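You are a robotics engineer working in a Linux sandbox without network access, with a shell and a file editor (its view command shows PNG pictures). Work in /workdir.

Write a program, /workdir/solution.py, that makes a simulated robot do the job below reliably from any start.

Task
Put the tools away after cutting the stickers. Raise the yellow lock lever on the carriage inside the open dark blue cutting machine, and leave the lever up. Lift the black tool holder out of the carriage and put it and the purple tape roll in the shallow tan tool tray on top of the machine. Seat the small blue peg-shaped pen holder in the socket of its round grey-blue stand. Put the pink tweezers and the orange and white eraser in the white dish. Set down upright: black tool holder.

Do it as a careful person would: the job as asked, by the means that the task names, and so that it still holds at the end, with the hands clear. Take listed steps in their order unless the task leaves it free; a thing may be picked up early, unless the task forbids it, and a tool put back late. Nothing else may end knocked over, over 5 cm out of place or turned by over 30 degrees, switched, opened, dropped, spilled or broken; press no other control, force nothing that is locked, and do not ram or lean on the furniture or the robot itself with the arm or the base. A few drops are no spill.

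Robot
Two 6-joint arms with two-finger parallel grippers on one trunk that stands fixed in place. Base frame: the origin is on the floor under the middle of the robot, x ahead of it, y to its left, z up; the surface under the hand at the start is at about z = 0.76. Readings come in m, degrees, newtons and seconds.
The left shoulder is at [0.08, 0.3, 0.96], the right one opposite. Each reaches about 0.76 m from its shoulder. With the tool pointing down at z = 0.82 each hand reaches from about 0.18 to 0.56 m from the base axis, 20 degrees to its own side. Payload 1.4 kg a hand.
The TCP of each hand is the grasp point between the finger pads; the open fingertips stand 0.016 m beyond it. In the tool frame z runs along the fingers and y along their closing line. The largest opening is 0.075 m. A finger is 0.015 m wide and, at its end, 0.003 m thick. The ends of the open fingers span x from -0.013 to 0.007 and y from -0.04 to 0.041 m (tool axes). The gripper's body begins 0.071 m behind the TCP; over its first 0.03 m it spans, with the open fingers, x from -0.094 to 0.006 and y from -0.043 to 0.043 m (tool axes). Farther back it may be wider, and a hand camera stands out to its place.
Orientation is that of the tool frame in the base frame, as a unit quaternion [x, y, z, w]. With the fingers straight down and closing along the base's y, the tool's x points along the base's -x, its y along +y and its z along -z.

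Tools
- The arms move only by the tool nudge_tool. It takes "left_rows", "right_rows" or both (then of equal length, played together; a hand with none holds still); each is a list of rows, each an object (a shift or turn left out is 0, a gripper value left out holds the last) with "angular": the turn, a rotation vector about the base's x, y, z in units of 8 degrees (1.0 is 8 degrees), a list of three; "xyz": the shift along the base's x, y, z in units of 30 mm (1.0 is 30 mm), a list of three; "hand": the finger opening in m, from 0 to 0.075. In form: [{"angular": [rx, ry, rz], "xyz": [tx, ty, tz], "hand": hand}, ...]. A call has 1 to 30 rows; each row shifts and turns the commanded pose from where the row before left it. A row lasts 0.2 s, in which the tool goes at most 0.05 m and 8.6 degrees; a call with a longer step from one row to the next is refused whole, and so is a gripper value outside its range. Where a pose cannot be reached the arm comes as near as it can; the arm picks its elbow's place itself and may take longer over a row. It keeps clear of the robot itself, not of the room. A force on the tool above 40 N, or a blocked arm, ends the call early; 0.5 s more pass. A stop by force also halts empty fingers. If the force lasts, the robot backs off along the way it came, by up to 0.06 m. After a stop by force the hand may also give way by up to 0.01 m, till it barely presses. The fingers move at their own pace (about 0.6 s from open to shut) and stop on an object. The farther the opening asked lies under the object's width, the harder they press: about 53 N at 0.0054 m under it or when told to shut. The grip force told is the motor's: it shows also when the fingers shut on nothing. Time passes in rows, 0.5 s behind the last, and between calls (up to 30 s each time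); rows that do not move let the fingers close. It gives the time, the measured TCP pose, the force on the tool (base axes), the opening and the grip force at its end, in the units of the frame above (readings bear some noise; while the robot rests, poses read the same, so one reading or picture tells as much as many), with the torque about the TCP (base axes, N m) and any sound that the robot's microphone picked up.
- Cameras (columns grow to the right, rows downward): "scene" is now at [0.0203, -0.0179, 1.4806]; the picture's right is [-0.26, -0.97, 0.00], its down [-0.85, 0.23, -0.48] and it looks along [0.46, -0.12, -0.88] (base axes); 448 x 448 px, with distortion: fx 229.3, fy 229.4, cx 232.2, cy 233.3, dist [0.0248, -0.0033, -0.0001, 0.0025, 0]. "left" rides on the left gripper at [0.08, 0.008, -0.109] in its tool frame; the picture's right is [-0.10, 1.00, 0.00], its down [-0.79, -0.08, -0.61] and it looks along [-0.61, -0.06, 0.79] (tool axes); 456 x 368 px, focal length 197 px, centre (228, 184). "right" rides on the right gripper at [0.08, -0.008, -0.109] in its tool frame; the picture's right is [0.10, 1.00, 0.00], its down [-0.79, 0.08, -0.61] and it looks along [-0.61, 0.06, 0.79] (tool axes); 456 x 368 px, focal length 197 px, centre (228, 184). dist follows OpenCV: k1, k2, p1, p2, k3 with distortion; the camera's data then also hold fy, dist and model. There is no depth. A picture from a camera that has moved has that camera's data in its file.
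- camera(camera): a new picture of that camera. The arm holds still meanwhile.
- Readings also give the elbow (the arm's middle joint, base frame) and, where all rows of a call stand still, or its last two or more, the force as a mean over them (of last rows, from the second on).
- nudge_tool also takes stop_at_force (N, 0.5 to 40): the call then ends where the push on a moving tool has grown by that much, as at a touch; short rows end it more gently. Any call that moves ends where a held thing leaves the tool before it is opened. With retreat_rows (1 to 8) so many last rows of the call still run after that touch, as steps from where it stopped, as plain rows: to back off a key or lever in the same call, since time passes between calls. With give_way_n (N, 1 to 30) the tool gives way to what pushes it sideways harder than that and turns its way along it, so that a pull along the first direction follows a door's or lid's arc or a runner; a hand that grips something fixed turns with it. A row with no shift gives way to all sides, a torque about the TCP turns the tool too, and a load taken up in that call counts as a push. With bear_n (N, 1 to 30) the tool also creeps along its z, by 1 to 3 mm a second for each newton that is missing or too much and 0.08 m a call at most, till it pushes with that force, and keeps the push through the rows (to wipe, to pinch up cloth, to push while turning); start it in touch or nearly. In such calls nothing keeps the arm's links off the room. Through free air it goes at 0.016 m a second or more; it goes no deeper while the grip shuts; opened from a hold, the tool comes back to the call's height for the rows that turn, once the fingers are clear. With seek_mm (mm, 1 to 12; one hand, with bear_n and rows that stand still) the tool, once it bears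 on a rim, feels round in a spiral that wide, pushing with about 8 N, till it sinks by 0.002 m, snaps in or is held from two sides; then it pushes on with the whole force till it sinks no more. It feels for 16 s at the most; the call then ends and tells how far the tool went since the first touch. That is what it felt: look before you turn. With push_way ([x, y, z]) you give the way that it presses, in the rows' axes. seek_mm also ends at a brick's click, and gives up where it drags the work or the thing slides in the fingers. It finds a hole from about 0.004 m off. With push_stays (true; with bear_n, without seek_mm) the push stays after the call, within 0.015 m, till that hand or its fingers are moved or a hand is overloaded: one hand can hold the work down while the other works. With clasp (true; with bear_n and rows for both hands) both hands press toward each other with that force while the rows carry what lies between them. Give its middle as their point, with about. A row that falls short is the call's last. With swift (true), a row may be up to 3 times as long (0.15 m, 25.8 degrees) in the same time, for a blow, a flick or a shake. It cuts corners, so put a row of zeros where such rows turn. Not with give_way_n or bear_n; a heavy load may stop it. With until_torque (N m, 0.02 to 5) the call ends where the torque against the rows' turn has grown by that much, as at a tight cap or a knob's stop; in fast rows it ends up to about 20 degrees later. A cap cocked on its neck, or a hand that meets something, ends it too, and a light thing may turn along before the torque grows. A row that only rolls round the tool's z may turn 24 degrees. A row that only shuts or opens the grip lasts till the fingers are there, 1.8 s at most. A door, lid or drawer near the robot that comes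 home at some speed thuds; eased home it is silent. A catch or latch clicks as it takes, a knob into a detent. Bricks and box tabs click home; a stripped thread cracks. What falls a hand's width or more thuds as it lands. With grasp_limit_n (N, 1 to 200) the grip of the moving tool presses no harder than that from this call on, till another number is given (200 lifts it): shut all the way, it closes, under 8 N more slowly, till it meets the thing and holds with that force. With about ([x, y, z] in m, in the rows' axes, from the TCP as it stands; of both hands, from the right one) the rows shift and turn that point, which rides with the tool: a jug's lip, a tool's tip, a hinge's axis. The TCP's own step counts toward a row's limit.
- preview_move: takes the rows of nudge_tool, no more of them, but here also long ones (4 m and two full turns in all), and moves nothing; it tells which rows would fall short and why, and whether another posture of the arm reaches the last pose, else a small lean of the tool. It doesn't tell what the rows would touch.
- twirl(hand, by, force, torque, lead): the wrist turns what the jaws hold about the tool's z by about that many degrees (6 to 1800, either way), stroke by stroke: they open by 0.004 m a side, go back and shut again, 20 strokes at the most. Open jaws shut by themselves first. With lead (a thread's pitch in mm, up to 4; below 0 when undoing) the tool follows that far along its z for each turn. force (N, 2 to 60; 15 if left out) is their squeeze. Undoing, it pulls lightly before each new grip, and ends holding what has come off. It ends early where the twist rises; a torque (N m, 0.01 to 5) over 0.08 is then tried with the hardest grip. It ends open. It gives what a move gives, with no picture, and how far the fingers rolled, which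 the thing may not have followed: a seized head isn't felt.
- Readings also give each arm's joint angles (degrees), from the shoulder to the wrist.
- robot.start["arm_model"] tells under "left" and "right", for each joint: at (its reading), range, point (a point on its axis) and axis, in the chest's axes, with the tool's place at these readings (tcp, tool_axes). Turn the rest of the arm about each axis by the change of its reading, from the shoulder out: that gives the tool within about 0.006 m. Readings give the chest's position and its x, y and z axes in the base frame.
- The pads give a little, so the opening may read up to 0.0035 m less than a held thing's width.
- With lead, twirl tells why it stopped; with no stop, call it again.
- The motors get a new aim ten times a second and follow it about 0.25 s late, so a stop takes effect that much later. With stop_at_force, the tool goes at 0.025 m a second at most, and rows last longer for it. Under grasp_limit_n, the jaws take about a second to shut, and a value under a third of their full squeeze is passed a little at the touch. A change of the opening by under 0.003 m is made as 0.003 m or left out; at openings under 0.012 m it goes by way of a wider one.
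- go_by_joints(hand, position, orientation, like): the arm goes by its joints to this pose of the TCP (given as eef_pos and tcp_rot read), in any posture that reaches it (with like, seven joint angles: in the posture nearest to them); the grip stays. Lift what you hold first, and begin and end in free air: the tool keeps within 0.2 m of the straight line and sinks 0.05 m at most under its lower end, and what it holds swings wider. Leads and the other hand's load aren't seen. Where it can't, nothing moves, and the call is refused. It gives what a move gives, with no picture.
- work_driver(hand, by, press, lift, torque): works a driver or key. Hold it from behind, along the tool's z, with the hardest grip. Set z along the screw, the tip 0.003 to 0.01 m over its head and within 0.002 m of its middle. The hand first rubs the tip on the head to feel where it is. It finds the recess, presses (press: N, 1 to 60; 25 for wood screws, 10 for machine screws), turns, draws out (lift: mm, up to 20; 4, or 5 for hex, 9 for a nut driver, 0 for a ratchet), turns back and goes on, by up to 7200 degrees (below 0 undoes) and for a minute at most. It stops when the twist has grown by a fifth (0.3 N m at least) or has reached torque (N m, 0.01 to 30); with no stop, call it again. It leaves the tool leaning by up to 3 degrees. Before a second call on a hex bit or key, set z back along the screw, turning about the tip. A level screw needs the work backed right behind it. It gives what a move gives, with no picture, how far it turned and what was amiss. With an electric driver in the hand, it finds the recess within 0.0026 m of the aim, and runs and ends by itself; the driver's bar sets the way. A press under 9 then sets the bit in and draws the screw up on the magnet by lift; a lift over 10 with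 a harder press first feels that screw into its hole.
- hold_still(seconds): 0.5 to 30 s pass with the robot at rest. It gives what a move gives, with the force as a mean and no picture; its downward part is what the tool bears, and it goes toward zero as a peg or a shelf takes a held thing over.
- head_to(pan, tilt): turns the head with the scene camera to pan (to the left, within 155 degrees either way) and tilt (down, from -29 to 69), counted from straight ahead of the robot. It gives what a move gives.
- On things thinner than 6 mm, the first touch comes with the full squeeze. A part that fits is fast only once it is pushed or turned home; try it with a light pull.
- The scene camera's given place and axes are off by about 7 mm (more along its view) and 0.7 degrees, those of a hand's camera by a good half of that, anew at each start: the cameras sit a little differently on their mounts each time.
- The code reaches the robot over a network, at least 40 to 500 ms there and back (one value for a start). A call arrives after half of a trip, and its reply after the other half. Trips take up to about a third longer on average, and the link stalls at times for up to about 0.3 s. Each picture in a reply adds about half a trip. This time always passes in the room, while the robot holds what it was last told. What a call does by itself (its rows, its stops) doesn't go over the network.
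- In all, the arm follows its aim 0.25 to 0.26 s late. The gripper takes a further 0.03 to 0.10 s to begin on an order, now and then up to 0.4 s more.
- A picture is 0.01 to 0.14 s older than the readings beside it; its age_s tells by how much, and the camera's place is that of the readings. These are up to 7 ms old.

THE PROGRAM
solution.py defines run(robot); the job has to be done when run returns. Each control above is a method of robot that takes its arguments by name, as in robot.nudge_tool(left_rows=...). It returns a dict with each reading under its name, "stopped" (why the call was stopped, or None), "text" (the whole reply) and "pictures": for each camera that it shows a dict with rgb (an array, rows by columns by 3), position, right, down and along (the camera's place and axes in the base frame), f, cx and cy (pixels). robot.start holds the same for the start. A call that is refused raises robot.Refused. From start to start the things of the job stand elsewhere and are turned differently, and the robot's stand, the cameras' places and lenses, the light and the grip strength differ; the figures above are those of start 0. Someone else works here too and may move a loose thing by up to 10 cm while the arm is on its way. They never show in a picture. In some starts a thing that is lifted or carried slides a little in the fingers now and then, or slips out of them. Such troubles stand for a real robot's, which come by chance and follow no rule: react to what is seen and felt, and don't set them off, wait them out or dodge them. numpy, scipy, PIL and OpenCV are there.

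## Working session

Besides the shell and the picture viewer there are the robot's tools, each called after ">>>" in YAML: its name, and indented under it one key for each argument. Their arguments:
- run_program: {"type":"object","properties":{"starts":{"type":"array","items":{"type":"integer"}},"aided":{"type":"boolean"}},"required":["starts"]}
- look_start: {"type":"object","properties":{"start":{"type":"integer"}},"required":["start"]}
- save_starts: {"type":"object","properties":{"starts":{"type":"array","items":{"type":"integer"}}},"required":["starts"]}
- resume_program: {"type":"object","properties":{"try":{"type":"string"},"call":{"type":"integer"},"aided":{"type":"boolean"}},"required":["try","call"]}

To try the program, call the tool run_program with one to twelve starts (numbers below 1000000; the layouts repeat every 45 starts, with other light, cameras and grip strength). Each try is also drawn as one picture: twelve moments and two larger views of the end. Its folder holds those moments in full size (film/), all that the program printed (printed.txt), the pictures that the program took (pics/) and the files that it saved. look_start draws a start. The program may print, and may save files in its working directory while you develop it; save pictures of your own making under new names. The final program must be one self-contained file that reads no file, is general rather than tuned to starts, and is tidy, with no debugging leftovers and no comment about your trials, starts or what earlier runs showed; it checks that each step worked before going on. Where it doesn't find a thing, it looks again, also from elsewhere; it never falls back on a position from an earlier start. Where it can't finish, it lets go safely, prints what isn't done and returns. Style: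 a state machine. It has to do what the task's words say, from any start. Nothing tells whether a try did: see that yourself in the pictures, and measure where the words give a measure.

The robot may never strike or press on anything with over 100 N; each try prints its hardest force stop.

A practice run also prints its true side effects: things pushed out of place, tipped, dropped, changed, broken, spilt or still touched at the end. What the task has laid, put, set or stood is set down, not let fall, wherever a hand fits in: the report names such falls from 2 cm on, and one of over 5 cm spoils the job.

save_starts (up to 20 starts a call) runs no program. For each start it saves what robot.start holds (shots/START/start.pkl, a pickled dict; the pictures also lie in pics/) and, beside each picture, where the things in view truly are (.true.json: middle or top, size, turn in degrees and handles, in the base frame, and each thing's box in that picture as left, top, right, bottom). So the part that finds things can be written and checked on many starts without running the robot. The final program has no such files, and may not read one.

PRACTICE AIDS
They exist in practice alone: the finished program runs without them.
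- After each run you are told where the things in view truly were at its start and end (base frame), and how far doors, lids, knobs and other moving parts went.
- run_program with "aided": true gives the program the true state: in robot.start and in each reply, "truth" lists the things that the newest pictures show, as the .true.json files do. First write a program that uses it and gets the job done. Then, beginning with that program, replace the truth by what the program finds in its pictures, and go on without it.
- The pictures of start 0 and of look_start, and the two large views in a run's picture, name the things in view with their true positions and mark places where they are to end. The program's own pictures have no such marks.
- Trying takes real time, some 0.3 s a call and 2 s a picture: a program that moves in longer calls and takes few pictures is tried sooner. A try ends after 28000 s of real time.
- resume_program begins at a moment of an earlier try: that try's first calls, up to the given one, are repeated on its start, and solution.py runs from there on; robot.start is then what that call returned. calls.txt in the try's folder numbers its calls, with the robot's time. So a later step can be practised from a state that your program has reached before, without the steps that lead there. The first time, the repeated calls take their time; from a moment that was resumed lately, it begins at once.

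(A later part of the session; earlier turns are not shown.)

```bash
cd /workdir && ls && ls dev runs && wc -l src/*.py && cat dev/f.sh && cat src/p4*.py
```

```text
dev
pics
runs
shots
solution.py
src
src_bak1
src_bak2
start0
view
dev:
__pycache__
arm.py
ba.py
ba2.py
ba4.pkl
build.py
core.py
data.py
ed.py
f.sh
grip.py
grip2.py
harness.py
hough.py
jan.py
kin.py
lib.py
mach.py
model.pkl
mont.py
mounts.pkl
ortho.py
reach.py
rows.pkl
rows2.pkl
sfm.py
show.py
sim.py
t1.py
t10.py
t11.py
t12.py
t13.py
t14.py
t15.py
t16.py
t17.py
t18.py
t2.py
t3.py
t4.py
t5.py
t6.py
t7.py
t8.py
t9.py
tab.py
tail.py
truth.py
vis.py

runs:
002_start1
005_start0
006_start1
007_start4
008_start23
008_start29
008_start3
008_start30
008_start37
008_start7
009_start7
010_start7
011_start7
012_start7
013_start7
014_start12
014_start2
014_start23
014_start25
014_start26
014_start4
015_start12
015_start2
015_start25
015_start4
   93 src/p1_geometry.py
  237 src/p2_pictures.py
   97 src/p3_models.py
  283 src/p4_arm.py
  197 src/p5_things.py
  308 src/p6_planning.py
  563 src/p7_job.py
 1778 total
# usage: f.sh RUN from_call to_call [extra grep -v pattern]
grep -v "${4:-  look\|  sink}" /workdir/runs/$1/out.txt | awk -v a=$2 -v b=$3 '/== survey/{sv=1} /== (choose)/{sv=0} !(sv&&/saw/) && $1>=a && $1<=b' | grep -v "== choose\|== survey" | sed 's/  */ /g' | cut -c1-130


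# ---------------------------------------------------------------- the arms

class Setback(Exception):
    """A step did not go as planned."""


class Arm:
    """One arm, steered by where its hand truly is in the machine's frame.

    The joint readings are off by some degrees. A Kalman filter learns those errors
    from the hand camera's views of the machine: six joint offsets, a twist of the
    hand, a shift of the shoulder, and six joint plays that fade as the arm moves on.
    """

    JOINTS = [0, 1, 3, 4, 5, 6]
    FRICTION = np.array([0.22, 0.9, 0.6, 0.5, 0.3, 0.35]) * DEG
    LASTING = np.r_[np.array([0.8, 0.4, 0.4, 2.2, 1.6, 2.6, 0.25, 0.25, 0.25]) * DEG,
                    np.array([0.7, 0.7, 0.7, 12, 12, 3]) * MM]
    PLAY = np.array([0.16, 0.1, 0.15, 0.15, 0.2, 0.15]) * DEG

    def __init__(self, robot, side):
        self.robot, self.side = robot, side
        self.sign = 1 if side == "left" else -1
        model = robot.start["arm_model"][side]
        self.chest = frame(np.array(robot.start["chest axes"]).T, robot.start["chest position"])
        self.zero = np.radians(model["at"])[self.JOINTS]
        self.limits = np.radians(model["range"])[self.JOINTS].T
        self.axes = unit(model["axis"])[self.JOINTS]
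        self.hubs = np.array(model["point"])[self.JOINTS]
        self.tool = frame(Rotation.from_matrix(np.array(model["tool_axes"]).T).as_matrix(), model["tcp"])
        self.base = np.eye(4)
        self.errors = np.zeros(21)
        self.doubt = np.diag(np.r_[self.LASTING, self.PLAY] ** 2)
        self.lag = np.array([-self.FRICTION, self.FRICTION])
        self.take_readings(robot.start)
        self.command = self.seen_at = self.angles
        self.mount = inverse(self.read_pose) @ Picture(robot.start["pictures"][side], 1).pose
        self.cast = np.ones(3)
        self.load = None
        self.oriented = self.stopped = False

    # kinematics

    def chain(self, angles, base):
        """The tool's pose by the readings, its twist for each joint, and the joints' places."""
        pose, axes, hubs = frame(origin=np.zeros(angles.shape[:-1] + (3,))) @ base @ self.chest, [], []
        rotations = turn(self.axes * (angles - self.zero)[..., None])
        links = frame(rotations, self.hubs - times(rotations, self.hubs))
        for joint in range(6):
            axes.append(times(pose[..., :3, :3], self.axes[joint]))
            hubs.append(apply(pose, self.hubs[joint]))
            pose = pose @ links[..., joint, :, :]
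        pose, axes, hubs = pose @ self.tool, np.stack(axes, -2), np.stack(hubs, -2)
        swing = np.cross(axes, pose[..., None, :3, 3] - hubs)
        return pose, np.swapaxes(np.concatenate([axes, swing], -1), -1, -2), hubs

    def as_read(self, angles):
        return self.chain(angles, np.eye(4))[:2]

    def as_true(self, angles):
        """The tool's estimated true pose, its twist for each joint, and for each error."""
        pose, jacobian, hubs = self.chain(angles, self.base)
        effect = np.zeros(angles.shape[:-1] + (6, 21))
        effect[..., :6] = jacobian
        effect[..., :3, 6:9] = effect[..., 3:, 9:12] = pose[..., :3, :3]
        effect[..., 3:, 12:15] = np.eye(3)
        effect[..., 15:] = jacobian * self.fading(angles)[..., None, None]
        overhang = apply(pose, [-0.03, 0, -0.125])[..., None, :] - hubs[..., 3:5, :]
        sag = 0.12 * np.einsum("...ij,...ji->...j", jacobian[..., :3, 3:5], np.cross(UP, overhang))
        return twisted(pose, effect @ self.errors + times(jacobian[..., 3:5], sag)), jacobian, effect

    def fading(self, angles):
        return np.exp(-np.linalg.norm(angles - self.seen_at, axis=-1) / (25 * DEG))

    def solve(self, poses, start=None, model=None, margin=2 * DEG, lever=0.2):
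        """Joint angles for poses, and whether they reach them. The lever weighs turns against shifts."""
        angles = np.broadcast_to(self.angles if start is None else start, poses.shape[:-2] + (6,))
        low, high = self.limits + [[margin], [-margin]]
        weight = np.array([lever, lever, lever, 1, 1, 1])
        for _ in range(25):
            pose, jacobian = (model or self.as_true)(angles)[:2]
            miss, jacobian = twist_between(pose, poses) * weight, jacobian * weight[:, None]
            if abs(miss).max() < 1e-5:
                break
            pull = times(np.swapaxes(jacobian, -1, -2), miss)
            free = np.where(pull > 0, angles < high, angles > low)
            jacobian = jacobian * free[..., None, :]
            normal = np.swapaxes(jacobian, -1, -2) @ jacobian
            damping = 2e-5 + 0.2 * np.linalg.norm(miss, axis=-1)[..., None, None] ** 2
            step = np.linalg.solve(normal + damping * np.eye(6), (pull * free)[..., None])[..., 0]
            angles = np.clip(angles + step / np.maximum(1, abs(step).max(-1, keepdims=True) / 0.4), low, high)
        return angles, np.linalg.norm(miss, axis=-1) < 0.5 * MM

    def reach(self, poses, start=None):
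        """Joint angles for poses; where one is just out of reach, the tool's lean gives way."""
        angles, reached = self.solve(poses, start)
        if not reached.all():
            angles = self.solve(poses, angles, lever=0.03)[0]
            miss = twist_between(self.as_true(angles)[0], poses)
            trace("  stretch", abs(miss.reshape(-1, 6)).max(0) * ([1 / DEG] * 3 + [1e3] * 3))  # dev
            if abs(miss[..., :3]).max() > 12 * DEG or abs(miss[..., 3:]).max() > 4 * MM:
                raise Setback(f"the {self.side} arm can't reach there")
        return angles

    def facing(self, poses):
        """An easy posture turned toward each pose, to start solving from."""
        x, y, _ = np.moveaxis(apply(inverse(self.base @ self.chest) @ poses, WRIST) - self.hubs[0], -1, 0)
        return self.zero + np.multiply.outer(np.arctan2(y, x) * self.axes[0, 2] - self.zero[0], np.eye(6)[0])

    def strain(self, angles):
        """A cost that grows near the joints' limits and near a stretched or singular posture."""
        margins = np.minimum(angles - self.limits[0], self.limits[1] - angles)
        jacobian = self.as_read(angles)[1] * np.array([0.2, 0.2, 0.2, 1, 1, 1])[:, None]
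        weakest = np.linalg.svd(jacobian, compute_uv=False)[..., -1]
        return 5 * np.exp(-margins / (6 * DEG)).sum(-1) + (0.04 / (weakest + 1e-3)) ** 2

    @property
    def shoulder(self):
        return apply(self.base @ self.chest, self.hubs[0] + (self.hubs[1] - self.hubs[0]) * UP)

    @property
    def pose(self):
        return self.as_true(self.angles)[0]

    def take_readings(self, reply):
        side = self.side
        rotation = Rotation.from_quat(reply[side + "_tcp_rot"]).as_matrix()
        self.read_pose = frame(rotation, reply[side + "_eef_pos"])
        read = np.radians(reply[side + "_joint angles"])[self.JOINTS]
        self.angles = self.solve(self.read_pose, read, self.as_read, -5 * DEG)[0]
        self.opening = reply[side + "_gripper_width"]

    # seeing

    def picture(self):
        picture = Picture(self.robot.camera(camera=self.side)["pictures"][self.side], self.cast)
        picture.blind = picture.covered(hand_parts(self.opening), self.mount, 3)
        return picture

    def calibrate_camera(self):
        """Finds the camera's place on the hand from the open fingers against a light background."""
        shot = self.robot.camera(camera=self.side)["pictures"][self.side]
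        self.cast = colour_cast(shot["rgb"])
        match = search(finger_edges(self.opening), Picture(shot, self.cast), self.mount,
                       doubt_of(0.3, 4), self.mount[:3, 3])
        if match.score > 0.8:
            self.mount = match.camera
        return match.score > 0.8

    def take_bearings(self, picture):
        """Corrects the hand's pose by the machine's edges in the picture; tells if they were found."""
        keep = np.r_[np.ones(15), np.full(6, self.fading(self.angles))]
        self.errors, self.seen_at = self.errors * keep, self.angles
        self.doubt = self.doubt * np.outer(keep, keep) + np.diag(
            np.r_[0.03 * self.LASTING, self.PLAY * np.sqrt(1.1 - keep[15:] ** 2)] ** 2)
        pose, _, effect = self.as_true(self.angles)
        doubt = effect @ self.doubt @ effect.T
        match = Match(MACHINE, picture, pose @ self.mount, doubt, pose[:3, 3])
        if match.score < 0.8 or np.trace(doubt[:3, :3]) > DEG ** 2:
            match = search(MACHINE, picture, pose @ self.mount, doubt * 1.5, pose[:3, 3])
        self.last_match = match  # dev
        if match.score < 0.6 or match.count * match.score ** 2 < 25:
            return False
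        gain = self.doubt @ effect.T @ np.linalg.inv(doubt)
        left = np.linalg.inv(np.linalg.inv(doubt) + match.information)
        self.errors = self.errors + gain @ match.twist
        self.doubt = self.doubt - gain @ (doubt - left) @ gain.T
        return True

    def look(self):
        """A picture with the camera's true pose in the machine's frame."""
        picture = self.picture()
        if self.load:
            picture.blind |= picture.covered(self.load.kind.all_parts, inverse(self.load.pose) @ self.mount, 4)
        before = self.pose  # dev
        picture.sure = self.take_bearings(picture)
        trace("  look", self.side, picture.sure, "%.2f" % self.last_match.score, self.last_match.count, fmt(before, self.pose))  # dev
        self.oriented |= picture.sure
        picture.pose = self.pose @ self.mount
        note_look(self, picture)  # dev
        return picture

    # moving

    def nudge(self, rows, **options):
        reply = self.robot.nudge_tool(**{self.side + "_rows": rows}, **options)
        self.take_readings(reply)
        note_move(self)  # dev
        if reply["stopped"]:
            self.stopped = True
            raise Setback(f"the {self.side} arm was stopped: {reply['stopped']}")
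        return reply

    def follow(self, path, learn=True):
        """Goes through joint angles, one a row, leading each joint by what its friction takes."""
        joints = np.arange(6)
        lead, anchor, commands = self.command - self.angles, self.angles, [self.command]
        for angles in path:
            moving, way = abs(angles - anchor) > 0.08 * DEG, (angles > anchor).astype(int)
            lead = np.where(moving, self.lag[way, joints], np.clip(lead, *(0.8 * self.lag)))
            anchor = np.where(moving, angles, anchor)
            commands.append(anchor + lead)
        poses, rows = self.as_read(np.array(commands))[0], []
        for step in twist_between(poses[:-1], poses[1:]):
            parts = 1 + int(max(np.linalg.norm(step[:3]) / (8.3 * DEG), np.linalg.norm(step[3:]) / 0.048))
            rows += [{"angular": (step[:3] / parts / (8 * DEG)).tolist(),
                      "xyz": (step[3:] / parts / 0.03).tolist()}] * parts
        start = self.angles
        for first in range(0, len(rows), 30):
            self.nudge(rows[first:first + 30])
        self.command = commands[-1]
        if learn:
            way = (lead > self.lag.mean(0)).astype(int)
            behind = self.command - self.angles - self.lag[way, joints]
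            sliding = (abs(self.angles - start) > 0.15 * DEG) & (abs(lead - self.lag[way, joints]) < 1e-9)
            self.lag[way, joints] += 0.5 * sliding * np.clip(behind, -self.FRICTION / 2, self.FRICTION / 2)

    def glide(self, *poses, speed=0.08, learn=True):
        """Goes along straight lines through poses, easing in and out."""
        corners = np.array([self.pose, *poses])
        steps = twist_between(corners[:-1], corners[1:])
        lengths = np.maximum(np.linalg.norm(steps[:, 3:], axis=1), 0.2 * np.linalg.norm(steps[:, :3], axis=1))
        run = np.r_[0, np.cumsum(lengths + 1e-9)]
        place = np.interp(eased(run[-1] / speed) * run[-1], run, np.arange(len(run)))
        leg = np.minimum(place.astype(int), len(steps) - 1)
        self.follow(self.reach(twisted(corners[leg], steps[leg] * (place - leg)[:, None])), learn)

    def settle(self, pose, tolerance=1 * MM):
        """Corrects the last millimetres in free air."""
        for _ in range(3):
            if np.linalg.norm(pose[:3, 3] - self.pose[:3, 3]) > tolerance:
                self.glide(pose, speed=0.02)

    def sink(self, pose, tolerance):
        """Goes down slowly to the pose; tells if nothing kept the hand above it."""
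        self.glide(pose, speed=0.012, learn=False)
        trace("  sink", fmt(pose, self.pose))  # dev
        return self.pose[2, 3] - pose[2, 3] < tolerance

    def touch_down(self, pose, beyond):
        """Sinks to the pose, and at most that much farther, until something bears the hand."""
        for depth in np.arange(2 * MM, beyond + MM, 3 * MM):
            if not self.sink(moved(pose, -depth * UP), 3.5 * MM):
                break

    def swing(self, *postures):
        """Goes through joint angles at an even pace."""
        corners = np.array([self.angles, *postures])
        pace = np.array([3.0, 3.0, 2.5, 1.6, 1.6, 1.6])
        run = np.r_[0, np.cumsum((abs(np.diff(corners, axis=0)) * pace).max(1) + 1e-9)]
        times_of = eased(run[-1] * 1.2) * run[-1]
        self.follow(np.array([np.interp(times_of, run, column) for column in corners.T]).T)

    def relax(self):
        """Takes all lead out of the command, so that the hand stays put when contact changes."""
        step = twist_between(*self.as_read(np.array([self.command, self.angles]))[0])
        self.command = self.angles
        self.nudge([{"angular": (step[:3] / (16 * DEG)).tolist(), "xyz": (step[3:] / 0.06).tolist()}] * 2)

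    def reset_command(self):
        """Makes the command known again after a stop."""
        if self.stopped:
            self.command, self.stopped = self.angles, False
            self.take_readings(self.robot.go_by_joints(
                hand=self.side, position=self.read_pose[:3, 3].tolist(),
                orientation=Rotation.from_matrix(self.read_pose[:3, :3]).as_quat().tolist(),
                like=np.insert(np.degrees(self.angles), 2, 0).tolist()))
            trace("  reset", np.degrees(self.angles - self.command))  # dev

    def holds(self):
        return self.load is not None and self.load.grip.fits(self.opening)

    def fingers(self, opening, force=200):
        self.nudge([{"hand": float(opening)}, {}], grasp_limit_n=force)


def eased(seconds):
    """The share of a move that is done after each row."""
    count = int(np.ceil(seconds * 1.3 / 0.2)) + 1
    speed = np.minimum(1, np.minimum(np.arange(count) + 1, (count - np.arange(count)) * 0.6) / max(1, count / 4))
    return np.cumsum(speed) / speed.sum()
```

```bash
cd /workdir && cat src/p7*.py
```

```text
# ---------------------------------------------------------------- the job

LEVER = "lever"
CHORES = {HOLDER: "the tray", TAPE: "the tray", PEN: "its stand", TWEEZERS: "the dish", ERASER: "the dish"}
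CONTAINERS = {PEN: STAND, TWEEZERS: DISH, ERASER: DISH}
MOST_TRIES = 8
MOST_SETBACKS = 45

# The fingertip's way (mm) in behind the lever's tab, and round the pivot with it.
LEVER_VIEW = np.array([-48, 10, 868]) * MM
LEVER_APPROACH = np.array([(-20, 6, 845.5), (-10.5, 5, 845)]) * MM
LEVER_SWEEP = np.array([(-10, -4, 845), (-8.5, -11, 844.5), (-5.5, -17, 844), (-1, -22, 844), (5, -25, 844),
                        (10, -26, 844)]) * MM
LEVER_RETREAT = np.array([-20, -20, 848]) * MM
# The holder's way (mm) out of the sleeve, clear of the housing's lip above it.
SLEEVE_EXIT = np.array([(0, 0, 25), (-3, 0, 33), (-8, 0, 39), (-35, 0, 48)]) * MM
# The nib's way round the socket's wall, a point for each row; it draws the loose stand to its middle.
STIRRING = np.array([yawed(30 * row) @ [np.interp(row, (0, 2, 12, 27, 29), (2, 5.5, 4.8, 4.3, 0)), 0, 20.5]
                     for row in range(30)]) * MM
# Places to look at for a thing that is missing.
LOOKOUTS = [np.array([x, y, TABLE]) for x, y in product((-0.28, -0.1), (0.42, -0.42, 0.14, -0.14))]
LOOKOUTS.append(np.array([0.07, 0.1, TRAY_FLOOR]))


def apart(one, other):
    """The level distance between two places."""
    return np.linalg.norm((one - other)[:2])


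class Job:
    """The state machine: each state is a method that returns the next one."""

    def __init__(self, robot):
        self.robot = robot
        self.arms = [Arm(robot, "left"), Arm(robot, "right")]
        self.direction = robot.start["head pan, tilt"][0]
        self.located = False
        self.carriage = 0.0
        self.things, self.last_places = {HOLDER: self.holder_in_sleeve()}, {}
        self.done, self.tries, self.failures = set(), Counter(), defaultdict(list)
        self.chore = self.arm = self.plan = self.release = None

    def run(self):
        state, setbacks = self.prepare, 0
        while state:
            trace("==", state.__name__, getattr(self.chore, "name", self.chore))  # dev
            try:
                state = state()
            except (Setback, self.robot.Refused) as trouble:
                print("Setback:", trouble)
                trace("SETBACK", trouble)  # dev
                self.tries[self.chore] += 1
                setbacks += 1
                state = self.recover if setbacks < MOST_SETBACKS else self.give_up
        self.report()

    def report(self):
        if LEVER not in self.done:
            print("Not done: raising the lock lever.")
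        for kind, place in CHORES.items():
            if kind not in self.done:
                print(f"Not done: putting the {kind.name} in {place}.")

    # states

    def prepare(self):
        """Calibrates the hands' cameras against the wall."""
        for arm in self.arms:
            arm.glide(moved(arm.pose, 0.1 * UP), speed=0.15)
            for heading, lean in ((0, 60), (30 * arm.sign, 70), (-20 * arm.sign, 75)):
                arm.swing(arm.solve(frame(aim(heading, lean), [0.45, 0.33 * arm.sign, 1.1]))[0])
                if arm.calibrate_camera():
                    break
            self.park(arm)
        return self.survey

    def survey(self):
        """Looks over the table with the head, with both arms out of the way."""
        for arm in self.arms:
            self.park(arm)
        chores = [kind for kind in CHORES if kind not in self.done]
        unseen = [kind for kind in (DISH, STAND, TAPE, ERASER, TWEEZERS, PEN)
                  if kind in chores or kind in map(CONTAINERS.get, chores)]
        for pan, tilt in ((0, 54), (-20, 48), (20, 60), (-45, 50), (45, 50)):
            if self.located and not unseen:
                break
            self.robot.head_to(pan=self.direction + pan, tilt=tilt)
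            shot = self.robot.camera(camera="scene")["pictures"]["scene"]
            picture = Picture(shot, colour_cast(shot["rgb"]))
            if self.place_head_camera(picture):
                unseen = [kind for kind in unseen if not self.notice(kind, picture) and kind not in self.things]
        return self.choose if self.located else None

    def choose(self):
        """Takes up the first step that is still open."""
        for self.chore in (LEVER, *CHORES):
            locked = self.chore is HOLDER and LEVER not in self.done
            if self.chore not in self.done and self.tries[self.chore] < MOST_TRIES and not locked:
                return self.unlock if self.chore is LEVER else self.approach
        return None

    def unlock(self):
        """Swings the lock lever open with the tips of the shut fingers."""
        arm, rotation = plan_poke(self.arms, LEVER_APPROACH[0], LEVER_SWEEP[-1], self.obstacles())

        def tip_at(*points):
            return frame(rotation, np.squeeze(points) + [0, self.carriage, 0] - rotation @ [0, 0, 0.016])

        self.use(arm, SLEEVE)
        self.travel(tip_at(LEVER_VIEW + [-0.025, 0, 0.03]))
        arm.look()
        arm.fingers(0, 20)
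        arm.glide(tip_at(LEVER_VIEW))
        for _ in range(3):
            angle = lever_angle(self.find_carriage(), self.carriage)
            trace("lever angle", angle)  # dev
            if angle is None:
                raise Setback("the lock lever can't be seen")
            if angle >= LEVER_OPEN - 10:
                self.done.add(LEVER)
                return self.choose
            for point in LEVER_APPROACH:
                arm.glide(tip_at(point), speed=0.025)
                self.find_carriage()
                arm.settle(tip_at(point))
            arm.glide(*tip_at(*LEVER_SWEEP), speed=0.015, learn=False)
            arm.glide(*tip_at(LEVER_RETREAT, LEVER_VIEW), speed=0.04)
        raise Setback("the lock lever did not open")

    def hunt(self):
        """Looks for a missing thing with the hands' cameras, first where it last was."""
        kind = CONTAINERS[self.chore] if self.chore in self.things else self.chore
        places = LOOKOUTS
        if kind in self.last_places:
            last = self.last_places[kind]
            places = [last] + sorted(LOOKOUTS, key=lambda place: apart(place, last))
        for place in places:
            self.use(self.nearest_arm(place))
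            for picture in self.views(place, 1):
                if kind in CHORES and self.is_placed(kind, picture):
                    self.done.add(kind)
                    return self.survey
                if self.notice(kind, picture):
                    return self.approach
        if kind is HOLDER:
            self.things[HOLDER] = self.holder_in_sleeve()
        self.tries[self.chore] += 2
        raise Setback(f"the {kind.name} can't be found")

    def approach(self):
        """Brings the open hand over the thing, following it if it has been moved."""
        kind = self.chore
        if kind not in self.things or CONTAINERS.get(kind, kind) not in self.things:
            return self.hunt
        planned = self.things[kind]
        self.plan = self.direct_plan()
        if not planned.in_sleeve:
            self.use(self.plan.arm if self.plan else self.nearest_arm(planned.middle))
            self.find(kind, self.views(planned.middle, 2))
        for _ in range(4):
            if self.plan is None or self.has_moved(planned, 0.015):
                planned = self.things[kind]
                self.plan = self.direct_plan() or self.plan_by_stages()
            trace("plan", self.plan.arm.side, describe(self.grasp_pose()))  # dev
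            self.use(self.plan.arm, planned.middle)
            if planned.in_sleeve:
                return self.extract
            self.travel(raised(self.arm, self.grasp_pose(), 0.06))
            self.arm.fingers(self.plan.load.grip.opening)
            self.find(kind, [self.arm.look()])
            if not self.has_moved(planned, 0.015):
                return self.grasp
        raise Setback(f"the {kind.name} does not keep still")

    def extract(self):
        """Takes the holder by its head and draws it out of the sleeve."""
        arm, before = self.arm, np.array([-0.02, 0, 0.006])
        self.travel(moved(self.grasp_pose(), [-0.045, 0, 0.02]))
        arm.fingers(self.plan.load.grip.opening)
        self.find_carriage()
        arm.glide(moved(self.grasp_pose(), before), speed=0.03)
        self.find_carriage()
        arm.settle(moved(self.grasp_pose(), before))
        arm.glide(moved(self.grasp_pose(), 2 * MM * UP), speed=0.02)
        arm.look()
        arm.settle(self.grasp_pose(), 0.8 * MM)
        self.close_on_thing()
        start = arm.pose
        arm.glide(moved(start, SLEEVE_EXIT[0]), speed=0.015, learn=False)
        trace("  lifted", fmt(start, arm.pose))  # dev
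        if arm.pose[2, 3] - start[2, 3] < 0.008:
            arm.glide(start, speed=0.02, learn=False)
            self.let_go()
            self.done.discard(LEVER)
            raise Setback("the holder does not come out")
        arm.glide(*moved(start, SLEEVE_EXIT[1:]), speed=0.02, learn=False)
        return self.carry

    def grasp(self):
        """Sinks round the thing after a last look, shuts the fingers and lifts it."""
        arm, kind, planned = self.arm, self.chore, self.things[self.chore]
        arm.glide(raised(arm, self.grasp_pose(), 0.022), speed=0.05)
        picture = arm.look()
        if self.notice(kind, picture) and kind in (TWEEZERS, ERASER):
            self.things[kind] = self.things[kind].abreast_of(planned, picture)
        if self.has_moved(planned, 0.01):
            raise Setback(f"the {kind.name} has been moved")
        arm.settle(raised(arm, self.grasp_pose(), 0.022), 1.5 * MM)
        if kind in (HOLDER, PEN):
            arm.glide(self.grasp_pose(), speed=0.025)
            arm.settle(self.grasp_pose())
        else:
            arm.glide(moved(self.grasp_pose(), 6 * MM * UP), speed=0.025)
            arm.settle(moved(self.grasp_pose(), 6 * MM * UP), 1.5 * MM)
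            arm.touch_down(self.grasp_pose(), 0.011)
            arm.relax()
        self.close_on_thing()
        arm.glide(raised(arm, arm.pose, 0.045), speed=0.04, learn=False)
        return self.carry

    def carry(self):
        """Brings the thing over its place, following the stand or the dish if that has been moved."""
        kind, container = self.chore, CONTAINERS.get(self.chore)
        for _ in range(4):
            if container and container not in self.things or not self.hover(goals(kind, self.things)):
                return self.put_aside
            if not container:
                self.arm.look()
                return self.set_down
            planned = self.things[container]
            picture = self.find(container, self.glances(planned.middle))
            if container is DISH:
                self.things[DISH] = self.things[DISH].abreast_of(planned, picture)
            if not self.has_moved(planned, 0.015):
                self.release = moved(self.release, self.things[container].middle - planned.middle)
                self.travel(raised(self.arm, self.release, 0.045))
                return self.seat if container is STAND else self.set_down
        raise Setback(f"the {container.name} does not keep still")

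    def seat(self):
        """Centres the stand with the pen holder's nib, and sinks the barrel into the socket."""
        arm, planned = self.arm, self.things[STAND]
        arm.glide(moved(self.release, 0.032 * UP), speed=0.04)
        self.notice(STAND, arm.look())
        if self.has_moved(planned, 0.008):
            raise Setback("the stand has been moved")
        aim_at = moved(self.release, self.things[STAND].middle - planned.middle)
        inward = unit((arm.shoulder - aim_at[:3, 3]) * [1, 1, 0]) * MM
        for length, angle in ((0, 0), (5, 0), (5, 180), (5, 90), (5, -90), (9, 0), (9, 180)):
            self.release = moved(aim_at, length * yawed(angle) @ inward)
            arm.settle(moved(self.release, 0.032 * UP))
            if arm.sink(moved(self.release, 0.019 * UP), 4 * MM):
                break
        else:
            raise Setback("the nib misses the socket")
        for bias in (0.6, 1.4, 0, 2, 1):
            arm.glide(moved(self.release, STIRRING[-1]), speed=0.02, learn=False)
            arm.follow(arm.reach(moved(self.release, STIRRING)), learn=False)
            arm.settle(moved(self.release, 0.0195 * UP + bias * inward), 0.6 * MM)
            if arm.sink(moved(self.release, 0.009 * UP + bias * inward), 4.5 * MM):
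                self.lay_down(0.002)
                return self.check
        raise Setback("the pen holder does not enter the socket")

    def set_down(self):
        self.descend()
        return self.check

    def put_aside(self):
        """Puts the thing on a free place, to take it anew or with the other hand."""
        self.tries[self.chore] += 1
        if not self.hover(self.spare_places()):
            raise Setback(f"there is no free place for the {self.chore.name}")
        self.arm.look()
        self.descend()
        return self.survey

    def check(self):
        """Looks whether the thing is where it belongs, and whether its neighbour still is."""
        kind = self.chore
        doubtful = [other for other in self.done & set(CHORES) if CHORES[other] == CHORES[kind]] + [kind]
        self.done.add(kind)
        for picture in self.views(self.things[kind].middle, 3):
            doubtful = [other for other in doubtful if not self.is_placed(other, picture)]
            trace("doubtful", [other.name for other in doubtful])  # dev
            if not doubtful:
                break
            self.done -= {other for other in doubtful if CONTAINERS.get(other) is DISH and self.notice(other, picture)}
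        for other in doubtful:
            if CONTAINERS.get(other) is not DISH:
                self.done.discard(other)
                self.lose(other)
        if not self.done.issuperset(doubtful):
            raise Setback(f"not all is in {CHORES[kind]}")
        return self.survey

    def recover(self):
        """Gets the hand back into free air, and goes on with what it holds or looks anew."""
        arm, kind = self.arm, self.chore
        if arm is None:
            return self.survey
        arm.reset_command()
        if arm.holds():
            if self.room() < 0.02:
                arm.glide(raised(arm, arm.pose, 0.025), speed=0.03, learn=False)
            return self.carry if self.tries[kind] % 3 and self.tries[kind] < MOST_TRIES else self.put_aside
        if arm.load:
            place, arm.load = (arm.pose @ arm.load.pose)[:3, 3], None
            if not (kind is HOLDER and apart(place, self.holder_in_sleeve().middle) < 0.005):
                self.lose(kind, place * [1, 1, 0] + TABLE * UP)
        if self.room() < 0.03:
            arm.glide(withdrawn(arm.pose, 0.035), speed=0.03, learn=False)
        return self.survey

    def give_up(self):
        """Sets what is still held down on whatever lies below it."""
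        with suppress(Setback, self.robot.Refused):
            if self.arm and self.arm.holds():
                self.arm.reset_command()
                self.arm.touch_down(self.arm.pose, 0.3)
                self.let_go()
            for arm in self.arms:
                self.park(arm)

    # seeing

    def place_head_camera(self, picture):
        """Gives the head camera's picture its pose in the machine's frame; tells if that worked."""
        if not self.located:
            base = find_machine(picture)
            if base is None:
                return False
            for arm in self.arms:
                arm.base = base
            x, y, _ = apply(inverse(base), [-0.15, 0, 0])
            self.direction, self.located = np.arctan2(y, x) / DEG, True
        match = search(MACHINE, picture, self.arms[0].base @ picture.pose, doubt_of(0.7, 8), SLEEVE)
        picture.pose = match.camera
        return match.score > 0.5

    def views(self, point, count):
        """Up to so many pictures of the point and the machine from well above, each from another side."""
        arm = self.arm
        poses, costs = viewpoints(arm, point, self.obstacles())
        for _ in range(count + 3):
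            if not count or costs.min() == np.inf:
                return
            best = poses[costs.argmin()]
            self.travel(best)
            if not arm.load and arm.opening < 0.04:
                arm.fingers(0.075)
            picture = arm.look()
            costs += 5 * alike(poses, best)
            if arm.oriented:
                count -= 1
                yield picture

    def glances(self, point):
        """Pictures of a point under the hand, stepping aside in case the load hides it."""
        arm, hovering = self.arm, self.arm.pose
        yield arm.look()
        self.travel(moved(hovering, 0.05 * unit(np.cross(hovering[:3, 1], UP)) + 0.02 * UP))
        yield arm.look()
        yield from self.views(point, 2)

    def notice(self, kind, picture):
        """Takes the likeliest sighting of the thing in the picture as its place; tells if there is one."""
        known = self.things.get(kind)
        expected = known.middle if known else self.last_places.get(kind)
        others = [thing for thing in self.things.values()
                  if kind not in (thing.kind, CONTAINERS.get(thing.kind))]

        def merit(sighting):
            if any(apart(sighting.middle, other.middle) < 0.02 and other.score > sighting.score for other in others):
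                return 0
            if expected is None:
                return sighting.score - 0.3 * (sighting.middle[0] > -0.03 or sighting.floor != TABLE)
            return sighting.score - 2 * max(apart(sighting.middle, expected) - 0.12, 0)

        if CONTAINERS.get(kind) is DISH and DISH in self.things:
            picture = picture.without([apply(self.things[DISH].pose, DISH.points)])
        best = max(sightings(kind, picture), key=merit, default=None)
        if best is None or merit(best) < (0.5 if known else kind.least):
            trace("  not seen", kind.name, best and "%.2f %s" % (best.score, best.middle * 1e3))  # dev
            return False
        if known and kind in (TWEEZERS, ERASER) and best.score < known.score:
            if best.pose[:3, 0] @ known.pose[:3, 0] < -0.9:
                best = Sighting(kind, best.pose @ frame(yawed(180)), best.floor, known.score)
        self.things[kind] = best
        trace_thing(self, best)  # dev
        return True

    def find(self, kind, pictures):
        """The first of the pictures that shows the thing; if none does, the thing is missing."""
        for picture in pictures:
            if self.notice(kind, picture):
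                return picture
        self.lose(kind)
        raise Setback(f"the {kind.name} is not where it was")

    def lose(self, kind, place=None):
        known = self.things.pop(kind)
        self.last_places[kind] = known.middle if place is None else place

    def has_moved(self, earlier, tolerance):
        now = self.things[earlier.kind]
        turned = np.linalg.norm(twist_between(earlier.pose, now.pose)[:3])
        return apart(now.middle, earlier.middle) > tolerance or turned > 12 * DEG

    def holder_in_sleeve(self):
        return Sighting(HOLDER, frame(origin=SLEEVE + [0, self.carriage, 0]), SLEEVE[2], 1)

    def find_carriage(self):
        """A close picture of the carriage, from which its place along the rail is measured."""
        picture = self.arm.look()
        camera = moved(picture.pose, [0, -self.carriage, 0])
        match = search(CARRIAGE, picture, camera, doubt_of(0, (0, 5, 1)), SLEEVE)
        if match.score > 0.45:
            self.carriage -= match.twist[4]
        trace("  carriage %.2f %d %.1f" % (match.score, match.count, self.carriage * 1e3))  # dev
        if HOLDER in self.things and self.things[HOLDER].in_sleeve:
            self.things[HOLDER] = self.holder_in_sleeve()
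        return picture

    def is_placed(self, kind, picture):
        """Whether the picture shows the thing where it belongs."""
        if kind is HOLDER:
            place = self.things[kind].middle if kind in self.things else self.last_places[kind]
            return in_tray(place) and stands_in_tray(picture, place)
        if kind is TAPE:
            return any(in_tray(seen.middle) and seen.score > 0.5 for seen in sightings(kind, picture, level(TRAY_FLOOR)))
        container = CONTAINERS[kind]
        if container not in self.things:
            return False
        if container is DISH:
            return seen_in_dish(kind, picture, self.things[DISH])
        self.notice(STAND, picture)
        return any(apart(seen.middle, self.things[STAND].middle) < 0.007 and seen.upright
                   for seen in sightings(kind, picture, level(TABLE + 4 * MM)))

    # planning

    def obstacles(self, at_goal=False):
        """All that the hand must keep clear of, apart from the thing that it is to handle."""
        left_out = [self.chore] + [TWEEZERS] * (at_goal and self.chore is ERASER and TWEEZERS in self.done)
        return (FURNITURE + [block(*extent, self.arms[0].base) for extent in ROBOT_STAND]
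                + [row for kind, thing in self.things.items() if kind not in left_out for row in prisms(thing)])

    def nearest_arm(self, place):
        return min(self.arms, key=lambda arm: apart(arm.shoulder, place))

    def spare_places(self):
        goal = self.things.get(CONTAINERS.get(self.chore))
        return spare_places(self.chore, self.things, self.nearest_arm(goal.middle if goal else LOOKOUTS[-1]))

    def direct_plan(self):
        return plan_grasp(self.arms, self.things[self.chore], goals(self.chore, self.things),
                          self.obstacles(), self.obstacles(True), self.failures[self.chore])

    def plan_by_stages(self):
        plan = plan_grasp(self.arms, self.things[self.chore], self.spare_places(),
                          self.obstacles(), self.obstacles(), self.failures[self.chore])
        if plan is None:
            raise Setback(f"there is no way to take the {self.chore.name}")
        return plan

    def grasp_pose(self):
        return self.things[self.chore].pose @ self.plan.tool

    def surroundings(self, arm):
        """The spheres that cover the hand and its load, and all that they can run into."""
        spheres, obstacles = hand_spheres(arm, arm.opening), self.obstacles()
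        if arm.load:
            return np.r_[spheres, arm.load.spheres()], obstacles
        return spheres, obstacles + (prisms(self.things[self.chore]) if self.chore in self.things else [])

    def room(self):
        return gaps(self.arm.pose, *self.surroundings(self.arm)).min()

    # moving

    def use(self, arm, place=None):
        """Changes over to this arm; given a place, makes sure that it has its bearings near there."""
        if self.arm and self.arm is not arm:
            self.park(self.arm)
        self.arm = arm
        if place is not None and not arm.oriented and not list(self.views(place, 1)):
            raise Setback(f"the {arm.side} hand's camera doesn't find the machine")

    def travel(self, pose):
        arm = self.arm
        if np.linalg.norm(twist_between(arm.pose, pose)) < 0.02:
            return
        arm.swing(*plan_route(arm, arm.reach(pose, arm.facing(pose)), *self.surroundings(arm)))
        trace("  travelled", describe(pose), pose[:3, 3] * 1e3, fmt(pose, arm.pose))  # dev

    def park(self, arm):
        """Takes the arm aside, out of the head camera's view of the work."""
        heading = arm.sign * (65 + max(0, arm.sign * self.direction))
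        place = apply(arm.chest, arm.hubs[0]) * [1, 1, 0] + yawed(heading) @ [0.29, 0, 1.0]
        pose = frame(aim(heading, 10), place)
        angles = arm.solve(pose, arm.facing(arm.base @ pose), arm.as_read)[0]
        if abs(angles - arm.angles).max() > 15 * DEG:
            arm.swing(*(plan_route(arm, angles, *self.surroundings(arm)) if self.located else [angles]))

    def hover(self, targets):
        """Takes the load over the best of the targets; tells if there is one within reach."""
        self.check_grip()
        self.release = plan_release(self.arm, self.arm.load, targets, self.obstacles(True))[1]
        if self.release is not None:
            self.travel(raised(self.arm, self.release, 0.045))
            self.check_grip()
        return self.release is not None

    def close_on_thing(self):
        arm, load = self.arm, self.plan.load
        trace("  closing", fmt(self.grasp_pose(), arm.pose))  # dev
        arm.fingers(0, load.grip.force)
        trace("  closed %.1f" % (arm.opening * 1e3), fmt(self.grasp_pose(), arm.pose))  # dev
        if not load.grip.fits(arm.opening):
            self.failures[self.chore].append(arm.pose)
            arm.fingers(load.grip.opening)
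            if self.things[self.chore].in_sleeve:
                self.lose(HOLDER)
            raise Setback(f"the fingers did not get the {self.chore.name}")
        arm.load = load

    def check_grip(self):
        if not self.arm.holds():
            raise Setback(f"the {self.chore.name} is no longer in the fingers")

    def descend(self):
        """Sinks from hovering and sets the load down."""
        arm, near = self.arm, moved(self.release, 0.008 * UP)
        arm.glide(near, speed=0.04)
        if self.chore in (HOLDER, PEN):
            arm.look()
        arm.settle(near, 1.2 * MM)
        self.lay_down(0.008)

    def lay_down(self, beyond):
        """Sinks until the load is borne, and lets go of it."""
        arm = self.arm
        self.check_grip()
        arm.touch_down(self.release, beyond)
        pose = self.release @ arm.load.pose
        self.things[self.chore] = Sighting(self.chore, pose, apply(pose, self.chore.points)[:, 2].min(), 0.5)
        self.let_go()

    def let_go(self):
        """Opens the fingers without a jerk and draws them away."""
        arm, grip = self.arm, self.arm.load.grip
        arm.relax()
        arm.load = None
        arm.fingers(min(grip.width + (0.022 if self.chore in (HOLDER, PEN) else 0.008), 0.075))
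        arm.glide(withdrawn(arm.pose, 0.02), speed=0.03, learn=False)
        arm.glide(withdrawn(arm.pose, 0.03), speed=0.06)


def run(robot):
    Job(robot).run()
```

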